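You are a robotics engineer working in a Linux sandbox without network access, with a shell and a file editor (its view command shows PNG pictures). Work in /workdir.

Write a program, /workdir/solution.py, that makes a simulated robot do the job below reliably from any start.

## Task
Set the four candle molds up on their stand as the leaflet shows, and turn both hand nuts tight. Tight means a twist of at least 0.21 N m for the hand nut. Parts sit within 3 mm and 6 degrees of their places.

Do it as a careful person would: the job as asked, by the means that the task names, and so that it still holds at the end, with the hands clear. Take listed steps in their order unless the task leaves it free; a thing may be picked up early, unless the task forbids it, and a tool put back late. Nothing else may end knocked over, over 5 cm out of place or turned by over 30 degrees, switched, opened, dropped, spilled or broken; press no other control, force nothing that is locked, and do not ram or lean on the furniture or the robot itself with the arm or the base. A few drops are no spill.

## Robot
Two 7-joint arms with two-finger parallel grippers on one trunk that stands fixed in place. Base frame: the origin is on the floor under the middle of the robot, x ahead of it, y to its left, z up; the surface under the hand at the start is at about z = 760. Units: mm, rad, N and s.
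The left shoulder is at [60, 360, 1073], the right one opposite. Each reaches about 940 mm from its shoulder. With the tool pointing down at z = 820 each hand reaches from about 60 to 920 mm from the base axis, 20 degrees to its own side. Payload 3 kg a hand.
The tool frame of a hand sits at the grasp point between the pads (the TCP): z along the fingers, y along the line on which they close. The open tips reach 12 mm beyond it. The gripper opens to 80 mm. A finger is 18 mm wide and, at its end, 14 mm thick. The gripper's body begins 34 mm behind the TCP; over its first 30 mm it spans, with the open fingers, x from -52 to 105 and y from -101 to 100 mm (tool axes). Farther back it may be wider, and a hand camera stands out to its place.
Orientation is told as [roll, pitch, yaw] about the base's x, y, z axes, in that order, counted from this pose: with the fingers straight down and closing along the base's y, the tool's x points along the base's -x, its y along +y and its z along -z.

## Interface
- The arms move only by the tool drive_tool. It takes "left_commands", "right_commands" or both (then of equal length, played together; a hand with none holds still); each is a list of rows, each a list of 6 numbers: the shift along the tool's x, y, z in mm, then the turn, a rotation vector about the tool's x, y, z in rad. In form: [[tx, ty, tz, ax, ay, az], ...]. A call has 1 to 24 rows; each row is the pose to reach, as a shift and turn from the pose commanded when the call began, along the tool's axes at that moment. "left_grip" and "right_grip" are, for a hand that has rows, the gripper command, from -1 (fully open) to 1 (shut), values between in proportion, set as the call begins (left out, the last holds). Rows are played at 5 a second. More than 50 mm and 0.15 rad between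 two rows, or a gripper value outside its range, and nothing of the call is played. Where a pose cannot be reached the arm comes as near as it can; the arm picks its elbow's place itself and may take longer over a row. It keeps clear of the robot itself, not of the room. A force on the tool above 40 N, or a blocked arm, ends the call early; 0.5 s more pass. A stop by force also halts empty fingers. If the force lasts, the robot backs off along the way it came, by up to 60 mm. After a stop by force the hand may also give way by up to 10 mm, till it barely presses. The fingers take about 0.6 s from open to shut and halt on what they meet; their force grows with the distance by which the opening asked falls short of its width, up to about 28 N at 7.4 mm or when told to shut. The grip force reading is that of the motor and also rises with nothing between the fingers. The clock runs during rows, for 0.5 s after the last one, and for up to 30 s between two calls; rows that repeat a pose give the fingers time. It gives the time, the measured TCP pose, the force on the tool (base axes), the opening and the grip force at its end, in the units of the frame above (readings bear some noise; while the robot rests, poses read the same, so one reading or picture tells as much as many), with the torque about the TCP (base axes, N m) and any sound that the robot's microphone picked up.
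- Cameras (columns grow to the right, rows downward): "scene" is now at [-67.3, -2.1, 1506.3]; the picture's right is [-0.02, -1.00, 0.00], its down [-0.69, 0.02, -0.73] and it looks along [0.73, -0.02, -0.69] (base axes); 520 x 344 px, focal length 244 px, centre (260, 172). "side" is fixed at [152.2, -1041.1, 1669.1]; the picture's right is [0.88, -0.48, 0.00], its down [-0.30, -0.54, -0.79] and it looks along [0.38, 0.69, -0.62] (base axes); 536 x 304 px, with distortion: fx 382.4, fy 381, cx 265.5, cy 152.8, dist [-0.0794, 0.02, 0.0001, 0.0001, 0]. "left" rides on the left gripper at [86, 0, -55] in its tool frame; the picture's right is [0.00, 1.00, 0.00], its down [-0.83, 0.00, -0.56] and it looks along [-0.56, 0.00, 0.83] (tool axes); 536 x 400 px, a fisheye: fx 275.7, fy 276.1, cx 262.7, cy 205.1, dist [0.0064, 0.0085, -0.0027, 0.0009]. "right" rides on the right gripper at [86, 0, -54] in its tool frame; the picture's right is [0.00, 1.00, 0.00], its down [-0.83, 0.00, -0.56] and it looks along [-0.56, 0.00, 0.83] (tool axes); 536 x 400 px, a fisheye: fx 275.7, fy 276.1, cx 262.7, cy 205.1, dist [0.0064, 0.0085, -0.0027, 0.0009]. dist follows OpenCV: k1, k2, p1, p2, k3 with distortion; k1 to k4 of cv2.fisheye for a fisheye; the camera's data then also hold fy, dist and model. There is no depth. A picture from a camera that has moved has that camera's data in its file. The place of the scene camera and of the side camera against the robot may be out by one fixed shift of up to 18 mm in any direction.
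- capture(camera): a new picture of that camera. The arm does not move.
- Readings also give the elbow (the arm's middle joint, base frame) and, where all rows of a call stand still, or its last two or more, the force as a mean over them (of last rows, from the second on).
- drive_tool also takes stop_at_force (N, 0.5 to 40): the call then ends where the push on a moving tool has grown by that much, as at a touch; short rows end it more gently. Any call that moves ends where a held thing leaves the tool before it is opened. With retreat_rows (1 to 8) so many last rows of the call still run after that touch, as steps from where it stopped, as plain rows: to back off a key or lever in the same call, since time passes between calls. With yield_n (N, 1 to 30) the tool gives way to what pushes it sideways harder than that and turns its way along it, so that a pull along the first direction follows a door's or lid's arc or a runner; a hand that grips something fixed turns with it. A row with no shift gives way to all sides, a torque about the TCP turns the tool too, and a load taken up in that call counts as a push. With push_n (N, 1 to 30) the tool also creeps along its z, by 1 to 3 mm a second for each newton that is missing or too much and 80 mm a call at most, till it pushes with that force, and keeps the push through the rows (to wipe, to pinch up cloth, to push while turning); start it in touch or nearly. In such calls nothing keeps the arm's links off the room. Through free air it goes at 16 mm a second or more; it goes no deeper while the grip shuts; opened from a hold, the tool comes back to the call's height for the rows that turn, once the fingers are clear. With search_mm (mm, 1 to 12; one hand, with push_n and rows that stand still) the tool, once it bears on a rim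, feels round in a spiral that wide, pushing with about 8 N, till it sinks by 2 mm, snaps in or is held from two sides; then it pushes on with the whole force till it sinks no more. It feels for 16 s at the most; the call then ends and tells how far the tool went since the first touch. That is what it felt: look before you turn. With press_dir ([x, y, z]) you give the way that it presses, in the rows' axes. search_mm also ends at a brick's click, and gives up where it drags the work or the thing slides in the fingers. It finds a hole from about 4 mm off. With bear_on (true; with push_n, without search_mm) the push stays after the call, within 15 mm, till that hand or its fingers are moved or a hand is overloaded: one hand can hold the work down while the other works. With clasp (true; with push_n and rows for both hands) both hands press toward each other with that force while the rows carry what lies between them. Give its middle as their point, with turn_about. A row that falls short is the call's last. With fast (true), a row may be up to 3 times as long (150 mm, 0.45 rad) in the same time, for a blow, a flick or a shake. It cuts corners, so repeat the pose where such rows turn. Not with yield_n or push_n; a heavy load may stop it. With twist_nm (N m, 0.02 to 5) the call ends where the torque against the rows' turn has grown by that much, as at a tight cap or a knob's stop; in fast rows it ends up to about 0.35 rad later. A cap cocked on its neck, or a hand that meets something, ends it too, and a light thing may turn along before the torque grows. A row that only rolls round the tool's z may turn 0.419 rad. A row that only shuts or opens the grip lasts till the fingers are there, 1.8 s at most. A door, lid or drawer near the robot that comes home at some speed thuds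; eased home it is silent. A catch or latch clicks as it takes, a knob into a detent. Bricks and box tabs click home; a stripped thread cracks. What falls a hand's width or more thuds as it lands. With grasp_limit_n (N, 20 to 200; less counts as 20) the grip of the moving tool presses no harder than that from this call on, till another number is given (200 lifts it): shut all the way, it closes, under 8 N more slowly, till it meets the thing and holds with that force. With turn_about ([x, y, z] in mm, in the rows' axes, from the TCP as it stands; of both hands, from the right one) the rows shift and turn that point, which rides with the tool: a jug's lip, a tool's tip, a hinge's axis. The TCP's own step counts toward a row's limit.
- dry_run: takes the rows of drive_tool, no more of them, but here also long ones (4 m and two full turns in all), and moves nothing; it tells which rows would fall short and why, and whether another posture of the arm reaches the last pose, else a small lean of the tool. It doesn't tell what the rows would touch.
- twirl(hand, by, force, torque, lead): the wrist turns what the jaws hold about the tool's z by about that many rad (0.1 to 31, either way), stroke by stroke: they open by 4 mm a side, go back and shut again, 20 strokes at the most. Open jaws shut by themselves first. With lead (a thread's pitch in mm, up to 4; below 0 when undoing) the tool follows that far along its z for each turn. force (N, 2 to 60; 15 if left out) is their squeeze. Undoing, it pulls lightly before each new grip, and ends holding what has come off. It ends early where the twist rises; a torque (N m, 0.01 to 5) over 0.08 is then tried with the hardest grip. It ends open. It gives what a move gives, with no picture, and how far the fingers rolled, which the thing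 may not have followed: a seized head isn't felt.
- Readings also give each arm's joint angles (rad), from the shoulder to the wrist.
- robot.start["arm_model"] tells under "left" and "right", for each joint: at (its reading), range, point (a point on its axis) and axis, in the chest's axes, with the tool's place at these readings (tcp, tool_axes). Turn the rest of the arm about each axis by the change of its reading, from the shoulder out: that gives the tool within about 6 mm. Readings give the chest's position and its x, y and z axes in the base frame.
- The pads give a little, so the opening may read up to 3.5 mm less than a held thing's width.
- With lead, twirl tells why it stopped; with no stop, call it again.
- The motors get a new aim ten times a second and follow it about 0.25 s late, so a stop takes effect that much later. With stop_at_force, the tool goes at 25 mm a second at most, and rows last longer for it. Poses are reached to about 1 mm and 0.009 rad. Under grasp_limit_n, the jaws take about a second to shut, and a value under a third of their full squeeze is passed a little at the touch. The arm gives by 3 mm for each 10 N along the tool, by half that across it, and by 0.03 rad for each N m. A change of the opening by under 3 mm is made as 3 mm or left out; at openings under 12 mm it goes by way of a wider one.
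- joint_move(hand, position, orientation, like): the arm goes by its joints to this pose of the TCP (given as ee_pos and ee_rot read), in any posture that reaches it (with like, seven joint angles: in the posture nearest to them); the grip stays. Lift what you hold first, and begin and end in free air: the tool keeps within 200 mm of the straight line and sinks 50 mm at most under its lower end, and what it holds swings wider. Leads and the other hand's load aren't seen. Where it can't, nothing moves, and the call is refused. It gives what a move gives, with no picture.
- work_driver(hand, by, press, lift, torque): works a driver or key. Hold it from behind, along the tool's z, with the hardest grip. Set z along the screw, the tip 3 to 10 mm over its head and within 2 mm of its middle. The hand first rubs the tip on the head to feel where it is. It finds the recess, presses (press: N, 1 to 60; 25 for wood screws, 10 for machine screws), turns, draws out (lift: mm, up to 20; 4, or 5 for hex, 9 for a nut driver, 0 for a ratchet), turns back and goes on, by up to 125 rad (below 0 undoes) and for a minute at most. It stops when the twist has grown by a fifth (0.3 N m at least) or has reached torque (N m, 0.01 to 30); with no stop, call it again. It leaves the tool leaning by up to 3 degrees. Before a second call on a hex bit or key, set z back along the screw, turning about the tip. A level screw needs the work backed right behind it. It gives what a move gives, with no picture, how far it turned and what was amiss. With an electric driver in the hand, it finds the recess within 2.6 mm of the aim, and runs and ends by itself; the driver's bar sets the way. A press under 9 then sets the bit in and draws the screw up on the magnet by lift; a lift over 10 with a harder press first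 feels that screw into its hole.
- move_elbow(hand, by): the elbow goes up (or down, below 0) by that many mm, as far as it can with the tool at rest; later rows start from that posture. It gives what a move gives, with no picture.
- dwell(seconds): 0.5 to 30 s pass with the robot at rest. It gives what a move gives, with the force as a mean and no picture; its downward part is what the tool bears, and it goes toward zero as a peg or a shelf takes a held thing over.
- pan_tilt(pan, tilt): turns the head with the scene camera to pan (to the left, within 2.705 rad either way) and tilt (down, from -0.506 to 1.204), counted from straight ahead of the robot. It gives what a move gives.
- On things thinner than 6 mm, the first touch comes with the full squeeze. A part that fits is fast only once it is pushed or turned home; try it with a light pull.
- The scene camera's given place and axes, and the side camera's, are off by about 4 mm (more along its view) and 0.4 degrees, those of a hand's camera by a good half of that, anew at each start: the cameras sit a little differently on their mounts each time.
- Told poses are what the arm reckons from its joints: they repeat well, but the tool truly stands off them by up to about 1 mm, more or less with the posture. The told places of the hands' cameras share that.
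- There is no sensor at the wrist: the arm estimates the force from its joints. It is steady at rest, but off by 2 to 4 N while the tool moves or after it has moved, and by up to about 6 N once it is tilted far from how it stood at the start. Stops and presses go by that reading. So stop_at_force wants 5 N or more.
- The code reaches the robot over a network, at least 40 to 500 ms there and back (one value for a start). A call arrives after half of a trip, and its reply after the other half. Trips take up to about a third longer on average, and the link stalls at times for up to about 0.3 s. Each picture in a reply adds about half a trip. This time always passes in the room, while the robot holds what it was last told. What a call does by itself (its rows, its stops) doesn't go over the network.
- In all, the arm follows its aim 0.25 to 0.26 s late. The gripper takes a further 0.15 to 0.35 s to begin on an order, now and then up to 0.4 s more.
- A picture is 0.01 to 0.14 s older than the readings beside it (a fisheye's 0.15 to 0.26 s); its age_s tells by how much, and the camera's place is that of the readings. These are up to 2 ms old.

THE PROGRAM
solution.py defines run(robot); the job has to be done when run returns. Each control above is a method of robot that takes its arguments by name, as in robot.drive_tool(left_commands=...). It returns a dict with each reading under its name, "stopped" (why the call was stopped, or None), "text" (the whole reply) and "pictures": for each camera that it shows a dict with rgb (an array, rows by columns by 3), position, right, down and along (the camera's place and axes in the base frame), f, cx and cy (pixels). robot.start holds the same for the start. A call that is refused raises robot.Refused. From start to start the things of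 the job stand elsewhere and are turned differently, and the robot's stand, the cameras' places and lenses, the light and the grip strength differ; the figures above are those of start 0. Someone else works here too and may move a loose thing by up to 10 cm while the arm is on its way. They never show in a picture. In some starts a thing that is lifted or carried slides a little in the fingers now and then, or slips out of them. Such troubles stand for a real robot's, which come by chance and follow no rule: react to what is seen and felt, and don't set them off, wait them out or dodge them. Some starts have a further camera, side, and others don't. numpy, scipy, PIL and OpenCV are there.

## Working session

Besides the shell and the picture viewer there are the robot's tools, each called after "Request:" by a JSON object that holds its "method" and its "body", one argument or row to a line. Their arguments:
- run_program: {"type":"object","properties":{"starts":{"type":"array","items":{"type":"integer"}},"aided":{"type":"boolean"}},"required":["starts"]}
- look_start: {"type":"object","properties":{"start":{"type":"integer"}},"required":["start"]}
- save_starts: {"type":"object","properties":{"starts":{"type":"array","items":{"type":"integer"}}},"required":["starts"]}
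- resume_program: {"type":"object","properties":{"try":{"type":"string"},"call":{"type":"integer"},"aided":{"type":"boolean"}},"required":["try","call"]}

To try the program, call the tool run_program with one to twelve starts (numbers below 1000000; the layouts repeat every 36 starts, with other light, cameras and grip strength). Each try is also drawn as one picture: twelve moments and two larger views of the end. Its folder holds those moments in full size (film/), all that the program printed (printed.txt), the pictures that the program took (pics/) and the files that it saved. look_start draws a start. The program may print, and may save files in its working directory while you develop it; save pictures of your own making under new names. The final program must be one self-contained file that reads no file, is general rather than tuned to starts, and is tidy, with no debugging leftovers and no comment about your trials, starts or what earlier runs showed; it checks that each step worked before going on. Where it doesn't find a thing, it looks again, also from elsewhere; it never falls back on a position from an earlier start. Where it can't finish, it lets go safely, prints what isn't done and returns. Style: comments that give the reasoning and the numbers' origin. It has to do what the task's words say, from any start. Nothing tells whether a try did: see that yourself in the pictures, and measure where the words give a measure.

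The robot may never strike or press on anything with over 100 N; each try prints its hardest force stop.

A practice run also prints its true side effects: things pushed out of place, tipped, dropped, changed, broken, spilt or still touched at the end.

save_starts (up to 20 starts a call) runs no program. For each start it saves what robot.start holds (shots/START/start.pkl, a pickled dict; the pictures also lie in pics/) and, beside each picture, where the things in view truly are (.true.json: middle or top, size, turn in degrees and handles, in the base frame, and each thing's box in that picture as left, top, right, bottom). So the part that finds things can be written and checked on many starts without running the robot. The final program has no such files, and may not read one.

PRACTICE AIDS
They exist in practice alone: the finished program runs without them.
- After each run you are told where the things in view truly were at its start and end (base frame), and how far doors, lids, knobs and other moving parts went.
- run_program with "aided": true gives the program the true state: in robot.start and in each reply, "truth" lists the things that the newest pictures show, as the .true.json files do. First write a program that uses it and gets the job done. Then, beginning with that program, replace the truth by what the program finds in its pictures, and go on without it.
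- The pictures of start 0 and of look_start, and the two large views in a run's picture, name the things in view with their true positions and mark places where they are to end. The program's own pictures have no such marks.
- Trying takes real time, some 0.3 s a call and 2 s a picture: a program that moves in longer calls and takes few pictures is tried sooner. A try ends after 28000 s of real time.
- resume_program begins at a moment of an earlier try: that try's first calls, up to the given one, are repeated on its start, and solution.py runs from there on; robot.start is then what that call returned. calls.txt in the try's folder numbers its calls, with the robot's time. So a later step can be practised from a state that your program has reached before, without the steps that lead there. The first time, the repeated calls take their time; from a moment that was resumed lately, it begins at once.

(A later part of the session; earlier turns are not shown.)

View /workdir/runs/041_start331/film.png

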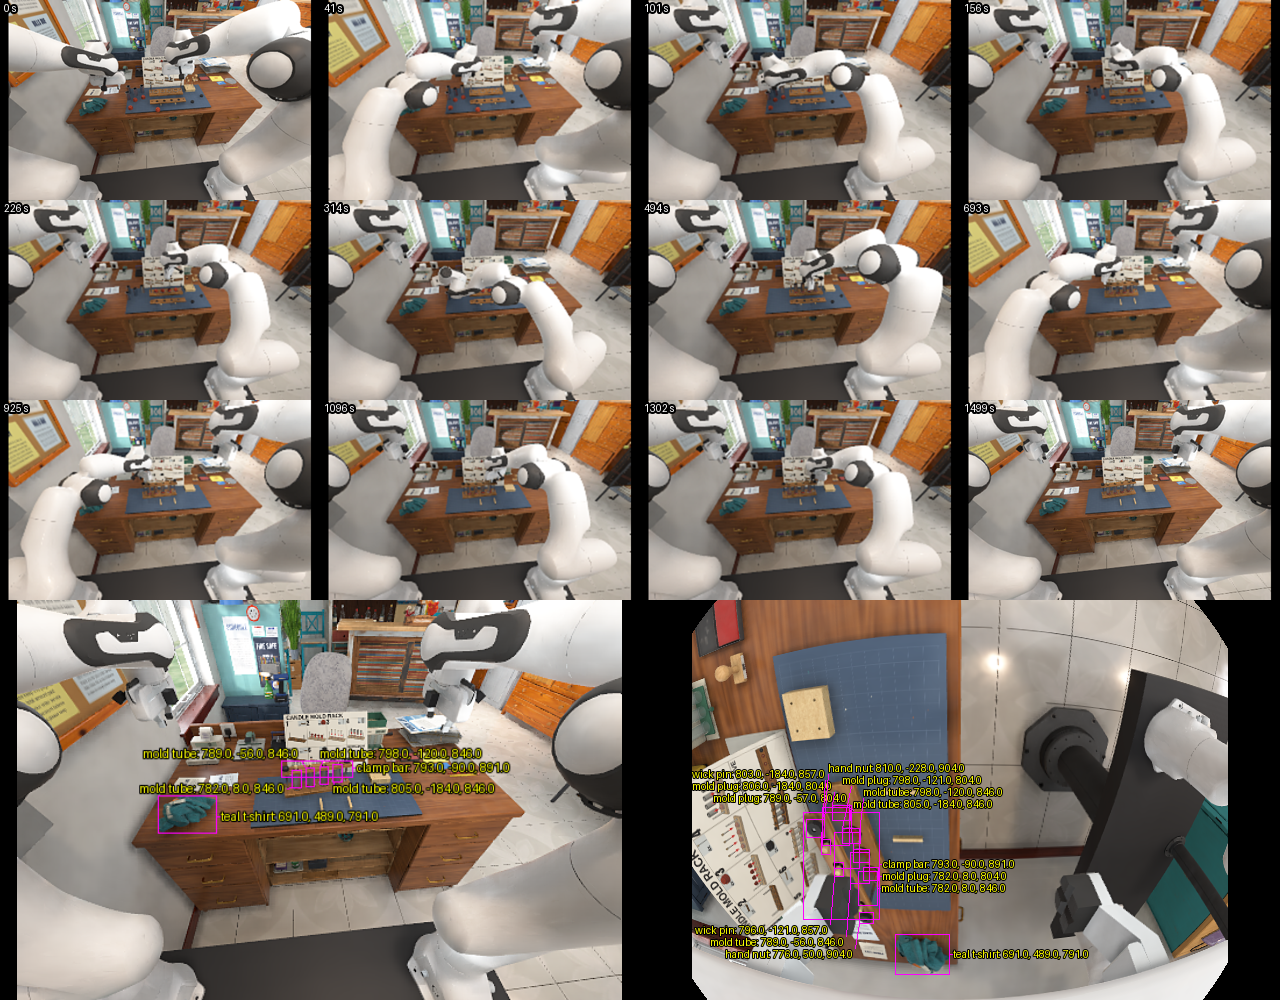

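```bash
cd /workdir && ls && wc -l src/*.py && cat src/c_hand.py
```

```text
a.txt
b.txt
cam.py
dbg.py
dev_exp.py
dev_log.py
dev_survey.py
ed.py
ends031.png
exp_head.py
final_031.py
final_037.py
final_041.py
lay.py
lib0.py
lib1.py
m.txt
measure_pins.py
mk.py
mkx.py
o.png
pics
rt.py
runs
rv.py
shots
solution.py
src
src_019
src_021
src_022
src_030
src_031
src_036
src_037
src_039
src_041
start0
t1.py
t10.py
t11.py
t12.py
t13.py
t14.py
t15.py
t16.py
t17.py
t18.py
t19.py
t2.py
t20.py
t21.py
t22.py
t23.py
t24.py
t25.py
t26.py
t27.py
t28.py
t29.py
t3.py
t30.py
t31.py
t32.py
t33.py
t34.py
t35.py
t36.py
t37.py
t38.py
t39.py
t4.py
t40.py
t41.py
t42.py
t43.py
t44.py
t45.py
t46.py
t47.py
t48.py
t49.py
t5.py
t6.py
t7.py
t8.py
t9.py
v
x1.py
x2.py
x3.py
  183 src/a_geom.py
  280 src/b_fit.py
  161 src/c_hand.py
  112 src/d_find.py
  173 src/e_plan.py
  202 src/f_scene.py
  690 src/g_job.py
 1801 total


# ---------------------------------------------------------------------------
# The arms
# ---------------------------------------------------------------------------
DOWN = np.diag([-1.0, 1.0, -1.0])   # the tool's axes with the fingers straight down
UPPER_ARM, FOREARM = 326.6, 392.8   # from the arm's model in robot.start
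STRETCH = UPPER_ARM + FOREARM - 6   # the most that is asked from shoulder to wrist
ROW_MM, ROW_RAD = 40.0, 0.13        # a little under what a row may take


class Trouble(Exception):
    """A step did not work; the text says what was seen or felt."""


def tool_axes(yaw, lean=0.0):
    """A lean below 0 tips the hand about its closing line so that the camera rides high."""
    return rot_z(yaw) @ turn(-np.radians(lean) * Y) @ DOWN


def swing_to(a, b):
    """The shortest turn that takes direction a to direction b."""
    axis = np.cross(a, b)
    return unit(axis) * np.arctan2(np.linalg.norm(axis), a @ b)


class Hand:
    """One arm. Rows count from the commanded pose, which no reading gives: aim tracks it."""

    def __init__(self, robot, side):
        self.robot, self.side = robot, side
        self.sign = 1 if side == "left" else -1
        self.shoulder = np.array(robot.start["chest position"]) + [60, 360 * self.sign, 0]
        self.mount, self.bias, self.sightings = Frame(), np.zeros(3), []
        self.shunned = []     # poses that the arm did not get to, or not away from
        self.fence = None     # the y beyond which the parked other hand is in the way
        self.wall = np.inf    # the y of a wall on the left
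        self.read(robot.start)
        self.aim = self.pose

    def read(self, reply):
        angles = Rotation.from_euler("xyz", reply[self.side + "_ee_rot"])
        self.reading = Frame(reply[self.side + "_ee_pos"], angles.as_matrix() @ DOWN)
        self.pose = self.reading.moved(self.bias)
        self.gap = reply[self.side + "_finger_gap"]
        self.stopped, self.said = reply["stopped"], reply["text"]
        self.fell_short = "out of reach" in self.said

    def wrist(self, p, z):
        """The wrist's middle: 207 mm behind the TCP and 88 mm across, toward the shoulder."""
        back = p - 207 * z
        to_shoulder = self.shoulder - back
        return back + 88 * unit(to_shoulder - z * (to_shoulder * z).sum(-1, keepdims=True))

    def slack(self, p, z):
        """How many mm of reach are left at this TCP with the fingers along z."""
        return STRETCH - np.linalg.norm(self.wrist(p, z) - self.shoulder, axis=-1)

    def within(self, frame, spare):
        """The pose, drawn toward the shoulder if it leaves less reach than that."""
        for _ in range(3):
            inward = unit((self.shoulder - self.wrist(frame.p, frame.R[:, 2])) * [1, 1, 0])
            frame = frame.moved(max(0.0, spare - self.slack(frame.p, frame.R[:, 2])) * inward)
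        return frame

    def forearm(self, p, z):
        """The direction from the elbow to the wrist, with the elbow on top."""
        line = self.wrist(p, z) - self.shoulder
        span = np.linalg.norm(line, axis=-1, keepdims=True)
        along, up = line / span, unit(Z - line * line[..., 2:] / span ** 2)
        ahead = (span ** 2 + FOREARM ** 2 - UPPER_ARM ** 2) / (2 * span)
        return unit(ahead * along - np.sqrt(np.maximum(FOREARM ** 2 - ahead ** 2, 0)) * up)

    def roll(self, p, R):
        """Degrees from the middle of the last joint's range."""
        x, y = ((self.forearm(p, R[..., 2]) * R[..., i]).sum(-1) for i in (0, 1))
        return wrap(np.degrees(np.arctan2(-y, -x)) + 45 * self.sign)

    def overbent(self, p, z):
        """The wrist bends back by 33 degrees at most, and the forearm's crank takes 12 of them."""
        forearm = self.forearm(p, z)
        return (z * unit(Z - forearm * forearm[..., 2:])).sum(-1) > np.sin(np.radians(18))

    def split(self, frame):
        """A pose's yaw, counted so that the last joint stays in range, and its lean."""
        lean = swing_to(-Z, frame.R[:, 2])
        yaw = Frame(R=turn(-lean) @ frame.R @ DOWN).yaw
        about = self.roll(frame.p, frame.R) - self.roll(frame.p, DOWN)
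        return about + wrap(yaw - about), lean @ rot_z(yaw)

    def route(self, start, goal, step):
        """Poses from start to goal. Yaw and lean change apart, so a held part stays upright."""
        (yaw0, lean0), (yaw1, lean1) = self.split(start), self.split(goal)
        least = min(self.slack(f.p, f.R[:, 2]) for f in (start, goal)) - 3
        sweep = np.linalg.norm((goal.p - start.p)[:2]) + 3 * abs(yaw1 - yaw0)
        count = max(1, int(np.ceil(np.linalg.norm(goal.p - start.p) / step)))
        while True:
            poses = []
            for t in np.arange(count + 1) / count:
                R = rot_z(yaw0 + t * (yaw1 - yaw0)) @ turn(lean0 + t * (lean1 - lean0)) @ DOWN
                # A stretched arm stalls, so a wide sweep bows inward to leave 30 mm of reach.
                spare = min(30, least + 0.3 * sweep * min(t, 1 - t))
                poses.append(self.within(Frame(start.p + t * (goal.p - start.p), R), spare))
            if all(np.linalg.norm(b.p - a.p) < step + 5
                   and np.linalg.norm(turn_of(a.R.T @ b.R)) < ROW_RAD
                   for a, b in zip(poses, poses[1:])):
                return poses[1:]
            count += 1

    def play(self, poses, **options):
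        for i in range(0, len(poses), 24):
            steps = [self.aim.inv() @ pose for pose in poses[i:i + 24]]
            rows = [np.r_[s.p, turn_of(s.R)].tolist() for s in steps]
            self.read(self.robot.drive_tool(**{self.side + "_commands": rows}, **options))
            if self.stopped or self.fell_short:      # either makes the pose reached the aim
                self.aim = self.pose
                return
            self.aim = self.aim @ steps[-1]

    def check_arrival(self, goal):
        if self.stopped or np.linalg.norm(self.pose.p - goal.p) > 8:
            self.aim = self.pose
            self.shunned += [goal, self.pose] * (self.gap > 5)    # unless a lost load stopped it
            raise Trouble(f"the {self.side} arm did not get to its goal: "
                          f"{self.stopped or 'it is out of reach'}")

    def move(self, *goals, step=ROW_MM):
        """Goes through free air. The arm lags 0.25 s, so it rests two rows at each corner."""
        legs = zip((self.aim,) + goals, goals)
        self.play([pose for a, b in legs for pose in self.route(a, b, step) + [b] * 2])
        self.check_arrival(goals[-1])

    def feel(self, *goals, force):
        """Goes slowly through the goals; tells whether a touch of that force ended it."""
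        legs = zip((self.aim,) + goals, goals)
        poses = [pose for a, b in legs for pose in self.route(a, b, 4.5)]
        self.play(poses + poses[-1:] * 2, stop_at_force=force)
        if self.fell_short:
            self.check_arrival(goals[-1])
        if not self.stopped and np.linalg.norm(self.pose.p - self.aim.p) > 3:
            self.play([self.pose] * 2)      # held up with no stop: do not stay pressing
            return True
        return bool(self.stopped)

    def grip(self, gap):
        self.play([self.aim] * 3, **{self.side + "_grip": float(np.clip(1 - gap / 40, -1, 1))})

    def look(self):
        """A picture. The camera's told place is steadier than the TCP's, so it sets the aim.

        The two readings differ by the camera's seat and by a fixed shift of up to 1 mm.
        """
        picture = self.robot.capture(camera=self.side)["pictures"][self.side]
        view = View(picture, self.pose, self.gap, self.mount)
        self.sightings.append((self.reading, view.told))
        rows = [np.hstack([tcp.R, np.eye(3)]) for tcp, _ in self.sightings] + [0.3 * np.eye(6)[3:]]
        shifts = [eye.p - tcp.p for tcp, eye in self.sightings] + [np.zeros(3)]
        seat, self.bias = np.split(np.linalg.lstsq(np.vstack(rows), np.hstack(shifts))[0], 2)
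        axes = Rotation.from_matrix([tcp.R.T @ eye.R for tcp, eye in self.sightings]).mean()
        self.aim = self.pose = view.tool = view.told @ Frame(seat, axes.as_matrix()).inv()
        return view
```

```bash
cd /workdir && cat src/g_job.py
```

```text
# ---------------------------------------------------------------------------
# The job
# ---------------------------------------------------------------------------
# Where each hand looks from, as (shift from the stand, yaw, lean). The right one covers the
# stand, the pins and the nuts, the left one the plugs and tubes. Both see the stand from
# several sides, which tells how their cameras sit.
SURVEY = {
    "right": [((-40, 0, 200), 0, 0), ((-30, -30, 190), 90, -10), ((-10, 60, 190), 180, -25),
              ((-20, -200, 200), 170, -20), ((-110, -330, 200), 160, -10),
              ((0, -250, 200), 60, 0)],
    "left": [((-30, 300, 200), -180, -25), ((-120, 220, 200), -180, -15),
             ((-40, 160, 200), -110, -10), ((-70, 180, 200), -20, 0)],
}
# The right hand passes along the finished rack once for each (shift across it, yaw, lean).
PIN_VIEWS = ((-40, 0, 0), (-10, 70, 0), (0, 150, -20), (-20, -50, 0))
HELD_GAP = {"plug": (22, 33), "pin": (9, 15), "tube": (32, 39), "bar": (44, 51), "nut": (27, 35)}
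# Where to try when a part meets the rim of its place: steps along and across the camera's view,
# and their size in mm, which is about the play that the place leaves.
NUDGES = np.array([(0, 0), (0, 0), (1, 0), (-1, 0), (0, 1), (0, -1), (2, 0), (-2, 0)])
PLAY = {"plug": 1.5, "pin": 3.5, "tube": 1.5, "bar": 1.2, "nut": 1.2}
PITCH = 1.25       # mm, of the M8 studs
STROKE = 135.0     # degrees: three of a nut's eight flats; the fingers stop short of an upright pin
# N m to ask for, try by try. The wrist only estimates the twist, so these lie well over the
# 0.21 of the task; the pads slip on the nut at 0.3 to 0.4, so a weak grip needs the lower one.
TWISTS = (0.35, 0.35, 0.35, 0.27, 0.27)
PARK_CLEAR = 165.0  # from a parked hand to the other one's fence: half a hand, and a wrist
MAX_TROUBLES = 7    # at one stage of the job; a fallen part may need a push or two and a regrasp


class Move:
    """A planned carry: to a place on the stand, or with place None to a free spot."""

    def __init__(self, cost, hand, part, frame, take, put, place=None):
        self.cost, self.hand, self.part, self.put, self.place = cost, hand, part, put, place
        self.frame, self.grip = frame, frame.inv() @ take


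class Job:
    def __init__(self, robot):
        self.robot, self.scene = robot, Scene()
        self.right, self.left = Hand(robot, "right"), Hand(robot, "left")
        self.right.fence, self.left.fence = 185, -265
        self.hand = self.left     # the one at work; the other is parked
        self.load = None          # the part that it holds, in the tool's frame
        self.taken_from = self.taken_as = None     # its pose at the pick: on the desk, and held
        self.calibrated = False
        # A nut that is tightened alone levers the bar's far end up. So one is only run down,
        # then both are tightened, and the first of them is tried once more.
        self.nut_turns = [(STUD_Y[0], False), (STUD_Y[1], True), (STUD_Y[0], True),
                          (STUD_Y[1], True)]
        self.stray_pins = list(RING_Y)      # those not yet measured to be within their limit

    # -- Getting about ------------------------------------------------------
    def lowest(self, R):
        """How far below the TCP the hand and its load reach when it is turned so."""
        points = [hand_skin(self.hand.gap)]
        if self.load:
            points.append(part_skin(self.load.kind, self.load.frame, 8.0))
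        return -(np.vstack(points) @ R[2]).min()

    def aloft(self, pose, *turned):
        """The pose, at the height at which everything passes 20 mm over the tallest things."""
        floor = DESK_Z + BOARD[2] if self.scene.stand is None else self.scene.stand.p[2]
        z = floor + RACK_TOP + 20 + max(self.lowest(f.R) for f in (pose,) + turned)
        return self.hand.within(pose.moved(max(0.0, z - pose.p[2]) * Z), 3)

    def fly(self, goal):
        """Goes up, across and down to the goal; near either end it keeps to the vertical."""
        start, rise = self.hand.aim, RISE[self.load.kind] if self.load else 40
        ends = []
        for end, other in ((start, goal), (goal, start)):
            top = self.aloft(end, other)
            climb, drawn_in = top.p[2] - end.p[2], np.linalg.norm((top.p - end.p)[:2]) > 1
            corners = [end.moved(rise * Z)] if drawn_in and climb > rise else []
            ends.append(corners + [top] if climb > 1 else [])
        self.hand.move(*ends[0], *ends[1][::-1], goal)

    def park(self):
        """Takes the hand high up to its side. Kept ahead, the left elbow stays off the wall."""
        if self.hand is self.left:
            self.fly(Frame((660, self.right.fence + PARK_CLEAR, 1200), tool_axes(-90)))
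        else:
            self.fly(Frame((560, self.left.fence - PARK_CLEAR, 1200), tool_axes(90)))

    def use(self, hand):
        if hand is not self.hand:
            self.park()
            self.hand = hand

    def look_from(self, point, yaw, lean):
        try:
            self.fly(self.hand.within(Frame(point, tool_axes(yaw, lean)), 15))
        except Trouble:      # an arm that only falls short still takes a useful picture
            if self.hand.stopped:
                raise
        return self.hand.look()

    # -- Looking ------------------------------------------------------------
    def find_stand(self):
        """Looks over the middle of the desk first, then to either side."""
        views = []
        for y in (-170, -30, -310) if self.hand is self.right else (-30, -130, 100):
            views.append(self.look_from((680, y, 1040), 0, -10))
            if self.scene.find_stand(views):
                return views
        raise Trouble("the stand was not found")

    def survey(self):
        """Finds the stand, the board and every part that is not yet in its place."""
        scene = self.scene
        scene.loose = []
        self.use(self.right)
        self.hand.grip(80)
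        views = self.find_stand()
        centre = scene.stand.p if scene.board is None else scene.board.out((60, 0, BOARD[2]))
        for hand in (self.right, self.left):
            self.use(hand)
            hand.grip(80)
            own = [self.look_from(centre + shift, *turned) for shift, *turned in SURVEY[hand.side]]
            own = views + own if hand is self.right else own
            if not self.calibrated:
                self.calibrate(own)
            views = own if hand is self.right else views + own
        self.calibrated = True
        if scene.board is None:
            scene.find_board(views)
            self.right.fence = scene.board.p[1] + BOARD[1] + 10
            self.left.wall = scene.board.p[1] + WALL
        step = scene.step()
        near = {y: nearest_views(views, scene.seat(step, y).out(HEIGHT[step] / 2 * Z))
                for y in (scene.open_places(step) if step else ())}
        near = {y: near[y] for y in near if not scene.see_placed(near[y], step, y)}
        for raised in (False, True):      # tall things first, as they hide the low ones
            doubts = [(kind, found) for kind in ("pin", "tube", "bar", "plug", "nut")
                      for found in scene.search(views, kind, raised)]
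            for kind, found in doubts:
                if scene.missing(kind) > 0 and scene.has_room(kind, found.frame, 6):
                    self.inspect(Part(kind, found.frame), raised)
        for y in near:
            if scene.missing(step) > 0:
                scene.see_stuck(near[y], step, y)

    def calibrate(self, views):
        """The camera sits up to 3 mm off its told place. The right hand's view sets the stand."""
        first = self.hand is self.right
        free = freedom((6, 6, 4), (0, 0, 2)) if first else freedom((0.7, 0.7, 0.7), (0, 0, 0.1))
        found = fit(views, "stand", self.scene.stand, free, windows=(8, 6, 4, 2.5, 2, 2),
                    mount=Frame())
        if found.score < 0.5:
            raise Trouble("the stand is not where it was seen")
        self.hand.mount = found.mount
        for view in views:
            view.eye = view.told @ found.mount
        if first:
            self.scene.stand = found.frame

    def inspect(self, part, raised):
        """Looks at a tipped or doubtful part from three sides, and lists it if it is real."""
        scene, point = self.scene, part.middle + 100 * Z
        self.use(max((self.right, self.left), key=lambda hand: hand.slack(point, -Z)))
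        hand, clutter, views = self.hand, Clutter(scene.things()), []
        hand.grip(80)
        for roll, lean in ((-90, 0), (0, 0), (130, -15)):
            yaw = hand.sign * roll - hand.roll(point, DOWN)
            pose = hand.within(Frame(point, tool_axes(yaw, lean)), 10)
            while clutter.clearance(hand, pose.p[None], pose.R[None], 80)[0] < 20:
                pose = hand.within(pose.moved(15 * Z), 10)
            self.fly(pose)
            views.append(hand.look())
        spot = Frame((*part.middle[:2], scene.stand.p[2] + 20 * raised), rot_z(part.frame.yaw))
        starts = [part.frame]
        if part.kind in ("plug", "nut"):
            starts += resting_poses(part.kind, spot, False) + resting_poses(part.kind, spot, True)
        found = best_pose(views, part.kind, starts, scene.things())
        # The arm's postures disagree by up to 1 mm, so each picture is scored by itself. Chance
        # edges of other things bring a merit of up to 35, a real part one of 50 to 160.
        play = freedom((0.7, 0.7, 0.7))
        if sum(fit([view], part.kind, found.frame, play, scene.things(), (3, 2)).merit
               for view in views) > 40:
            scene.claim(part.kind, found.frame)

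    def see_load(self, view):
        """Measures the part in the fingers, where it may have slid since the pick."""
        kind, held = self.load.kind, self.taken_as
        self.check_grip()
        if kind == "pin":      # the camera sees its sideways lean; the other is known from the pick
            leans = [Frame(held.p * [1, 0, 1] + tip * Y, turn(swing_to(
                held.R[:, 2], unit(held.R[:, 2] * [115, 0, 115] + (knob - tip) * Y))) @ held.R)
                for knob in (-0.5, 0, 0.5) for tip in np.arange(-8, 8.1, 0.4)]
            self.load.frame = max(leans, key=lambda f: rod_contrast(view, view.tool @ f))
            return
        # The grip flattens a rubber plug to the jaws' opening.
        flat = np.diag([1, min(1, view.gap / 29.7) if kind == "plug" else 1, 1])
        start = view.tool @ Frame(R=flat) @ held
        # Between the pads a part can only slide, mostly downward, and turn about the closing line.
        spin = 1.0 if kind == "bar" else 0.1
        firm = freedom((0.4, 0.4, 0.4), (0.1, 0.15, spin), view.tool.R)
        slid = freedom((1.5, 0.3, 1.5), (0.1, 2.0, spin), view.tool.R)
        fits = [fit([view], kind, start.moved(-down * Z), free, pivot=held.into(3.5 * Z)[2])
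                for down, free in [(0, firm)] + [(down, slid) for down in (0, 3, 6, 10)]]
        fits[0].merit += 0.07 * fits[0].count      # in doubt it has not slid
        found = max(fits, key=lambda f: f.merit)
        if found.score > 0.55:
            turned = found.frame.R @ np.linalg.inv(start.R)
            self.load.frame = view.tool.inv() @ Frame(found.frame.p, turned @ view.tool.R @ held.R)

    def check_grip(self):
        low, high = HELD_GAP[self.load.kind]
        if not low < self.hand.gap < high:
            raise Trouble(f"the {self.load.kind} is not in the fingers (opening {self.hand.gap})")

    # -- Choosing the next move -----------------------------------------------
    def takes(self, hand, part, leans, without=()):
        """Yields (lean, cost, the part's frame, the tool's pose). A tube has two like ends."""
        clutter, frames = Clutter(self.scene.things(part, *without)), [part.frame]
        if part.kind == "tube" and part.frame.tilt > 45:
            frames.append(part.frame @ Frame(TUBE_H * Z, turn(np.pi * X)))
        for frame in frames:
            for lean, (cost, pose) in ways_to_take(hand, part.kind, frame, clutter, leans).items():
                yield lean, cost + 2 * (hand is not self.hand), frame, pose

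    def puts(self, hands, kind, seats, leans, but=None):
        """All ways onto {place: seat}, as (cost, hand, place, lean, pose), the cheapest first."""
        clutter = Clutter(self.scene.things(but))
        ways = [(cost + 3 * abs(lean) * (kind == "nut"), hand, place, lean, pose)
                for hand in hands for place, seat in seats.items() for lean, (cost, pose) in
                ways_to_put(hand, kind, seat, clutter, leans).items()]
        return sorted(ways, key=lambda way: way[0])

    def moves_to_stand(self, kind):
        """Costs count from the cheapest way to put a part there, as that cannot be avoided."""
        scene, leans = self.scene, leans_for(kind, True)
        seats = {y: scene.seat(kind, y) for y in scene.open_places(kind)}
        puts = self.puts((self.right, self.left), kind, seats, leans)
        return [Move(cost + put_cost - puts[0][0], hand, part, frame, take, put, y)
                for hand in (self.right, self.left) if any(way[1] is hand for way in puts)
                for part in scene.loose if part.kind == kind
                for lean, cost, frame, take in self.takes(hand, part, leans)
                for put_cost, put_hand, y, put_lean, put in puts
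                if put_hand is hand and put_lean == lean]

    def free_spots(self, clutter, near, shun=np.zeros((0, 3))):
        """A few places on the board with room round them, best where both hands reach."""
        cells = np.mgrid[-120:61:15, -320:321:15].reshape(2, -1).T
        points = self.scene.board.out(np.c_[cells, np.full(len(cells), BOARD[2])])
        taken = np.vstack([clutter.points, shun])
        low = cKDTree(taken[:, :2]).query(points[:, :2])[0]
        tall = cKDTree(taken[taken[:, 2] > points[0, 2] + 35, :2]).query(points[:, :2])[0]
        reach = np.minimum(*(hand.slack(points + 30 * Z, -Z) for hand in (self.right, self.left)))
        worth = (np.minimum(low, 50) + np.minimum(tall, 110) + 0.5 * np.minimum(reach, 20)
                 - 0.05 * np.linalg.norm(points - near, axis=1))
        worth[low < 30] = -np.inf
        found = []
        while len(found) < 3 and np.isfinite(worth.max()):
            found.append(Frame(points[np.argmax(worth)]))
            worth[np.linalg.norm(points - found[-1].p, axis=1) < 60] = -np.inf
        return found

    def moves_aside(self, part, *shun):
        """Moves that stand a part up at a free spot; a low one may be let go leaning.

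        A nut that lies upside down is laid on its side first, as no wrist turns it right over.
        """
        if part.kind not in STANDS_UP or part.moves > 2:
            return []
        over = part.kind == "nut" and part.frame.tilt > 150
        least, most = (89, 91) if over else (0, STANDS_UP[part.kind])
        spots = dict(enumerate(self.free_spots(Clutter(self.scene.things()), part.middle, *shun)))
< truncated lines 271-372 >
...s = rot_z(pose.yaw) @ (*nudge, 0)
            return self.holding(scene.seat(kind, y).moved(across), pose, height)

        def measure(view):
            in_hand = [(kind, view.tool @ self.load.frame)]
            scene.follow_stand([view], in_hand)
            if kind in ("pin", "tube"):
                scene.see_placed([view], "plug", y, in_hand)

        def height():
            self.check_grip()
            return (hand.pose @ self.load.frame).p[2] - scene.seat(kind, y).p[2]

        # The load is measured high up: near its place, shadows and mirrorings bend its outline.
        # The bar would hide the stand, so it waits beside it.
        over = self.aloft(self.holding(self.taken_from, pose, 0) if kind == "bar" else at(0))
        for nudge in NUDGES * PLAY[kind]:
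            self.fly(over)
            view = hand.look()
            self.see_load(view)
            measure(view)
            self.fly(at(RACK_TOP + 8 - SEAT[kind] if kind in ("tube", "bar") else depth + 8))
            if kind == "tube" and hand.feel(at(depth + 8), force=8):
                raise Trouble("the tube met something on its way over the pin")
            if kind != "bar":
                measure(hand.look())
            start = height()
            hand.feel(at(start - 3, nudge), at(-4, nudge), force=6)
            for force in (12, 18):      # past the rim, but wedged
                if 0.8 < height() < depth - 0.5:
                    hand.feel(hand.aim.moved(-12 * Z), force=force)
            if height() < 0.4 * depth:
                return
            hand.move(hand.aim.moved((start - height()) * Z), step=15)
        raise Trouble(f"the {kind} does not go into its place")

    def let_go(self):
        self.hand.grip(WIDTH[self.load.kind] + 8)
        self.load = None
        self.hand.move(self.hand.aim.moved(40 * Z), step=20)

    def lower(self, pose):
        """Lowers the load till it touches down under this pose, and lets it go."""
        low = part_skin(self.load.kind, pose @ self.load.frame, 4.0)[:, 2].min()
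        pose = pose.moved((self.scene.stand.p[2] - low) * Z)
        self.fly(pose.moved(22 * Z))
        self.check_grip()
        self.hand.feel(pose.moved(-5 * Z), force=5)
        self.let_go()

    def set_aside(self, pose):
        """Stands the load on the board, and finds it again when it is free."""
        scene, load = self.scene, self.load
        self.lower(pose)
        spot = Frame((*Part(load.kind, pose @ load.frame).middle[:2], scene.stand.p[2]))
        starts = [start.moved((dx, dy, 0)) for start in resting_poses(load.kind, spot, False)
                  for dx, dy in ((0, 0), (6, 0), (-6, 0), (0, 6), (0, -6))]
        found = best_pose([self.hand.look()], load.kind, starts, scene.things())
        if found.score < 0.7:
            raise Trouble(f"the {load.kind} does not stand where it was set down")
        scene.loose.append(Part(load.kind, Frame((*found.frame.p[:2], spot.p[2]), found.frame.R)))
        scene.loose[-1].moves = load.moves + 1

    def ways_down(self, seats):
        """The ways onto these seats for the load, leaning in the fingers as it does now."""
        axis = self.load.frame.R[:, 2]
        lean = np.degrees(np.arctan2(-axis[0], -axis[2]))
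        return self.puts([self.hand], self.load.kind, seats, [lean])

    def carry(self, kind):
        """Takes a part of this kind to the stand, or moves one that helps toward that."""
        move = self.next_move(kind)
        if move is None:
            self.push_clear(kind)
            raise Trouble(f"no {kind} was found that a hand can take to the stand")
        scene, y = self.scene, move.place
        self.use(move.hand)
        self.take(move)
        if y is None:
            return self.set_aside(move.put)
        try:
            self.insert(y, move.put)
        except Trouble as trouble:      # with the part still in hand, the stand may have moved
            self.check_grip()
            print("Trying again:", trouble)
            self.find_stand()
            ways = self.ways_down({y: scene.seat(kind, y) for y in scene.open_places(kind)})
            if not ways:
                raise
            _, _, y, _, pose = ways[0]
            self.insert(y, pose)
        self.let_go()
        if kind == "plug" and not self.in_place(kind, y):
            self.press_home(y)
        self.check_place(kind, y)

    def press_home(self, y):
        """Presses a plug that sits cocked in its ring down with the shut fingertips."""
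        hand, start, skin = self.hand, self.hand.aim, hand_skin(0)
        tips = start.out(skin[skin[:, 2] > 11])
        edge = tips[tips[:, 2] < tips[:, 2].min() + 1].mean(0)
        pose = start.moved(self.scene.seat("plug", y).out(PLUG_H * Z) - edge)
        hand.grip(0)
        hand.feel(pose.moved(15 * Z), pose.moved(-4 * Z), force=10)
        hand.move(start, step=15)
        hand.grip(WIDTH["plug"] + OPEN_BY)

    def push_clear(self, kind):
        """The last resort for a part that has fallen where no grasp fits."""
        pushes = [push for part in self.scene.loose if part.kind == kind
                  for push in self.pushes(part)]
        if pushes:
            _, hand, start, shift = min(pushes, key=lambda push: push[0])
            self.use(hand)
            hand.grip(0)
            self.fly(start.moved(40 * Z))
            if not hand.feel(start, force=8):
                hand.feel(start.moved(shift), force=8)
            hand.move(hand.aim.moved(40 * Z - 5 * unit(shift)), step=15)

    def in_place(self, kind, y):
        view = self.hand.look()
        self.scene.placed.pop((kind, y), None)
        self.scene.follow_stand([view], [(kind, self.scene.seat(kind, y))])
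        return self.scene.see_placed([view], kind, y)

    def check_place(self, kind, y):
        if not self.in_place(kind, y):
            raise Trouble(f"the {kind} is not seen in its place")

    def twirl(self, pose, travel, twist):
        """Turns the nut at this pose down by so many mm; tells whether the twist rose that high.

        Fingers that pass the next pin drag its knob and cock the plug under it. So they come
        down across the rack, and each stroke swings from one side of the knob to the other.
        """
        hand, yaw = self.hand, (self.scene.stand.inv() @ pose @ Frame(R=DOWN)).yaw
        across = min((pose @ Frame(R=rot_z(yaw + side)) for side in (90, -90)),
                     key=lambda f: abs(hand.roll(f.p, f.R)))
        hand.move(across.moved(RISE["nut"] * Z))
        if hand.feel(across.moved(20 * Z), across, force=10):
            raise Trouble("the fingers met something on the way to a nut")
        lead = PITCH * STROKE / 360
        for stroke in range(round(travel / lead)):
            hand.move(across @ Frame(stroke * lead * Z, rot_z(-STROKE / 2)))
            hand.read(self.robot.twirl(hand=hand.side, by=float(np.radians(STROKE)), force=20,
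                                       torque=twist, lead=PITCH))
            hand.aim = hand.pose
            if hand.stopped:
                return "torque" in hand.stopped
        return False

    def ways_to_stud(self, y):
        return self.puts((self.right, self.left), "nut", {y: self.scene.seat("nut", y)},
                         leans_for("nut", True), ("nut", y))

    def draw_stand_near(self):
        """Pulls the rack by its bar toward the robot, till upright hands about reach both studs.

        They stand at the end of the arms' reach, and a hard grip on a nut can shift the stand.
        """
        scene, hands = self.scene, (self.right, self.left)
        studs = scene.stand.out([(0, y, STUD_TOP + 10) for y in STUD_Y])
        short = -np.maximum(*(hand.slack(studs, -Z) for hand in hands)).min()
        ways = self.puts(hands, "bar", {0.0: scene.seat("bar", 0.0)}, LEANS, ("bar", 0.0))
        if short < 0 or not ways:
            raise Trouble("no hand reaches a stud")
        _, hand, _, _, pose = ways[0]
        grip = scene.seat("bar", 0.0).inv() @ pose
        self.use(hand)
        self.fly(pose.moved(RISE["bar"] * Z))
        hand.grip(WIDTH["bar"] + OPEN_BY)
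        self.check_place("bar", 0.0)
        pose = scene.stand @ scene.placed["bar", 0.0] @ grip
        if hand.feel(pose.moved(25 * Z), pose, force=10):
            raise Trouble("the fingers met something on the way to the bar")
        hand.grip(0)
        try:      # 2 mm of lift keeps the stand from wedging under the hand as it tips
            hand.feel(pose.moved(2 * Z), pose.moved(2 * Z - short * X), force=15)
        finally:
            hand.grip(WIDTH["bar"] + OPEN_BY)
        hand.move(hand.aim.moved(RISE["bar"] * Z), step=15)
        self.find_stand()

    def turn_nut(self, y, tight):
        """Turns a nut tight, or only runs it down to about a millimetre over the bar."""
        scene = self.scene

        def seat():
            return scene.stand @ Frame((0, y, scene.placed["nut", y].p[2]))

        ways = self.ways_to_stud(y)
        if not ways:
            raise Trouble("no hand reaches a nut on its stud")
        _, hand, _, _, pose = ways[0]
        grip, done, down = scene.seat("nut", y).inv() @ pose, False, NUT_DOWN
        self.use(hand)
        for twist in TWISTS + (None,):
            self.fly((seat() @ grip).moved(RISE["nut"] * Z))
            hand.grip(WIDTH["nut"] + OPEN_BY)
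            self.check_place("nut", y)
            # A nut has 7.5 mm to go at the most. What is measured beyond that is the view's
            # error, and would have a nut that is only to be run down press on the bar.
            height = scene.placed["nut", y].p[2]
            down = max(down, height - (SEAT["nut"] - NUT_DOWN))
            over = height - down
            if over < 2.5 and (done or not tight):
                return
            if twist is None:
                raise Trouble("a nut does not come down tight")
            done = self.twirl(seat() @ grip, over + (3 if tight else -1), twist)
            hand.move(hand.aim.moved(RISE["nut"] * Z), step=15)

    def see_pins(self):
        """Measures how far each pin's middle lies off its place, in the stand's axes."""
        scene, off = self.scene, {}
        self.use(self.right)
        self.hand.grip(80)
        views = [self.look_from(scene.stand.out((x, y * (-1) ** i, RACK_TOP + 40)), *turned)
                 for i, (x, *turned) in enumerate(PIN_VIEWS) for y in (-110, 0, 110)]
        scene.follow_stand(views, [])
        for y in RING_Y:
            near = nearest_views(views, scene.stand.out((0, y, RACK_TOP)), 8)
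            scene.see_placed(near, "plug", y)
            if not scene.see_placed(near, "pin", y):
                raise Trouble("a pin is not seen in its place")
            off[y] = Part("pin", scene.placed["pin", y]).middle[:2] - (0, y)
        return off

    def tip_over(self, y, way):
        """Tips a pin by its knob so that it leans that way, told in the stand's axes."""
        scene, clutter = self.scene, Clutter(self.scene.things(("pin", y)))
        heading = scene.stand.yaw + np.degrees(np.arctan2(way[1], way[0]))
        ways = [(cost + 0.3 * abs(aside), hand, scene.stand.inv() @ pose)
                for hand in (self.right, self.left) for aside, (cost, pose) in
                ways_to_tip(hand, scene.seat("pin", y), heading, clutter).items()]
        if not ways:
            raise Trouble("no hand reaches a pin that leans too far")
        _, hand, pose = min(ways, key=lambda found: found[0])
        self.use(hand)
        self.fly((scene.stand @ pose).moved(RISE["pin"] * Z))
        hand.grip(TIP_GAPS[0])
        scene.follow_stand([hand.look()], [])
        if hand.feel((scene.stand @ pose).moved(20 * Z), scene.stand @ pose, force=8):
            raise Trouble("the fingers met something on the way to a pin")
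        hand.grip(TIP_GAPS[1])
        hand.move(hand.aim.moved(RISE["pin"] * Z), step=15)

    def settle_pins(self):
        """A pin leans by 2.3 mm at its middle, and flops about while the nuts are turned.

        Where its plug's play adds to that, it is tipped to the other side. The first limit
        leaves room for the 0.3 mm that the measurement may be out; the last is the task's.
        """
        for limit in (2.6, 2.7, 2.8, 3.0):
            off = self.see_pins()
            self.stray_pins = [y for y in RING_Y if np.linalg.norm(off[y]) > limit]
            if not self.stray_pins:
                return
            for y in self.stray_pins:
                self.tip_over(y, -off[y])
        raise Trouble("a pin still leans too far")

    def free_hand(self):
        """Gets the hand up and empty. A bar goes back on its rests, the rest to a free spot."""
        hand = self.hand
        try:
            self.fly(self.aloft(hand.aim))
        except Trouble:      # the way straight up is barred: rise toward the shoulder
            hand.move(self.aloft(hand.aim.moved(80 * unit(hand.shoulder - hand.aim.p))))
        if self.load and hand.gap > 5:
            seats = [self.taken_from] if self.load.kind == "bar" else self.free_spots(
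                Clutter(self.scene.things()), hand.aim.p)
            ways = self.ways_down(dict(enumerate(seats)))
            as_held = hand.aim.moved(seats[0].p - (hand.aim @ self.load.frame).p)
            self.lower(ways[0][-1] if ways else hand.within(as_held, 5))
        self.load = None

    def do_next(self):
        step = self.scene.step()
        if not self.nut_turns:
            return self.settle_pins()
        if step in ("nut", None) and not all(self.ways_to_stud(y) for y in STUD_Y):
            self.draw_stand_near()
        if step:
            self.carry(step)
        else:
            self.turn_nut(*self.nut_turns[0])
            self.nut_turns.pop(0)

    def stage(self):
        return len(self.scene.placed), len(self.nut_turns)

    def work(self):
        """After any trouble the hand is emptied and the whole desk is looked over anew."""
        troubles, lost = [], True
        while self.stray_pins and troubles.count(self.stage()) < MAX_TROUBLES:
            try:
                if lost:
                    self.free_hand()
                    self.survey()
                    lost = False
                self.do_next()
            except (Trouble, self.robot.Refused) as trouble:
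                print("Looking again:", trouble)
                troubles, lost = troubles + [self.stage()], True
        try:
            self.free_hand()
            self.park()
        except (Trouble, self.robot.Refused) as trouble:
            print("The hand is not parked:", trouble)
        undone = [f"{len(self.scene.open_places(kind))} {kind}(s) not in place" for kind in STEPS
                  if self.scene.open_places(kind)] + ["the nuts not tight"] * bool(self.nut_turns)
        undone += [f"{len(self.stray_pins)} pin(s) not seen within 3 mm"] * bool(self.stray_pins)
        print("Not done: " + ", ".join(undone) if undone else "Done.")


def run(robot):
    Job(robot).work()
```

```bash
cd /workdir && ls runs | tail -20 && ls runs/041_start331 && sed -n 325,445p runs/041_start331/calls.txt | cut -c1-220
```

```text
037_start273
037_start276
037_start279
037_start282
037_start293
038_start261
039_start261
040_start241
041_start325
041_start326
041_start328
041_start331
041_start332
041_start335
041_start337
041_start338
041_start340
041_start343
041_start344
041_start347
calls.txt
film
film.png
pics
printed.txt
solution.py
325 563.5 s drive_tool
326 563.6 s capture
327 565.5 s drive_tool
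328 565.6 s capture
329 567.6 s drive_tool
330 569.4 s drive_tool
331 570.7 s drive_tool
332 570.8 s capture
333 572.9 s drive_tool
334 574.5 s drive_tool
335 574.6 s capture
336 579.4 s drive_tool
337 582.0 s drive_tool
338 585.0 s drive_tool
339 593.8 s twirl
340 598.6 s drive_tool
341 608.4 s twirl
342 613.2 s drive_tool
343 621.8 s twirl
344 626.6 s drive_tool
345 635.4 s twirl
346 640.3 s drive_tool
347 642.9 s twirl
348 644.3 s drive_tool
349 647.1 s drive_tool
350 648.9 s drive_tool
351 649.0 s capture
352 650.2 s drive_tool
353 652.0 s drive_tool
354 657.5 s drive_tool
355 659.6 s drive_tool
356 659.7 s capture
357 662.5 s drive_tool
358 664.1 s drive_tool
359 664.2 s capture
360 667.8 s drive_tool
361 667.9 s capture
362 671.5 s drive_tool
363 671.6 s capture
364 674.0 s drive_tool
365 674.1 s capture
366 676.0 s drive_tool
367 676.0 s capture
368 679.9 s drive_tool
369 680.0 s capture
370 682.8 s drive_tool
371 684.5 s drive_tool
372 688.1 s drive_tool
373 688.2 s capture
374 690.0 s drive_tool
375 690.1 s capture
376 693.2 s drive_tool
377 693.2 s capture
378 696.9 s drive_tool
379 697.0 s capture
380 701.3 s drive_tool
381 702.9 s drive_tool
382 702.9 s capture
383 705.3 s drive_tool
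384 707.9 s drive_tool
385 710.9 s drive_tool
386 719.3 s twirl
387 724.1 s drive_tool
388 739.2 s twirl
389 740.6 s drive_tool
390 742.2 s drive_tool
391 743.4 s drive_tool
392 743.4 s capture
393 745.6 s drive_tool
394 748.2 s drive_tool
395 751.2 s drive_tool
396 759.3 s twirl
397 764.1 s drive_tool
398 772.5 s twirl
399 777.3 s drive_tool
400 785.6 s twirl
401 790.5 s drive_tool
402 798.5 s twirl
403 803.4 s drive_tool
404 811.7 s twirl
405 816.5 s drive_tool
406 824.9 s twirl
407 829.7 s drive_tool
408 838.1 s twirl
409 842.9 s drive_tool
410 851.3 s twirl
411 856.1 s drive_tool
412 864.6 s twirl
413 869.4 s drive_tool
414 877.9 s twirl
415 882.6 s drive_tool
416 891.0 s twirl
417 895.8 s drive_tool
418 904.2 s twirl
419 909.0 s drive_tool
420 917.4 s twirl
421 918.8 s drive_tool
422 923.4 s drive_tool
423 924.6 s drive_tool
424 924.6 s capture
425 927.0 s drive_tool
426 929.6 s drive_tool
427 932.6 s drive_tool
428 941.0 s twirl
429 945.8 s drive_tool
430 953.9 s twirl
431 958.6 s drive_tool
432 967.5 s twirl
433 972.3 s drive_tool
434 981.4 s twirl
435 986.2 s drive_tool
436 995.1 s twirl
437 999.9 s drive_tool
438 1008.3 s twirl
439 1013.1 s drive_tool
440 1022.8 s twirl
441 1027.6 s drive_tool
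442 1036.0 s twirl
443 1040.8 s drive_tool
444 1049.7 s twirl
445 1051.1 s drive_tool
```

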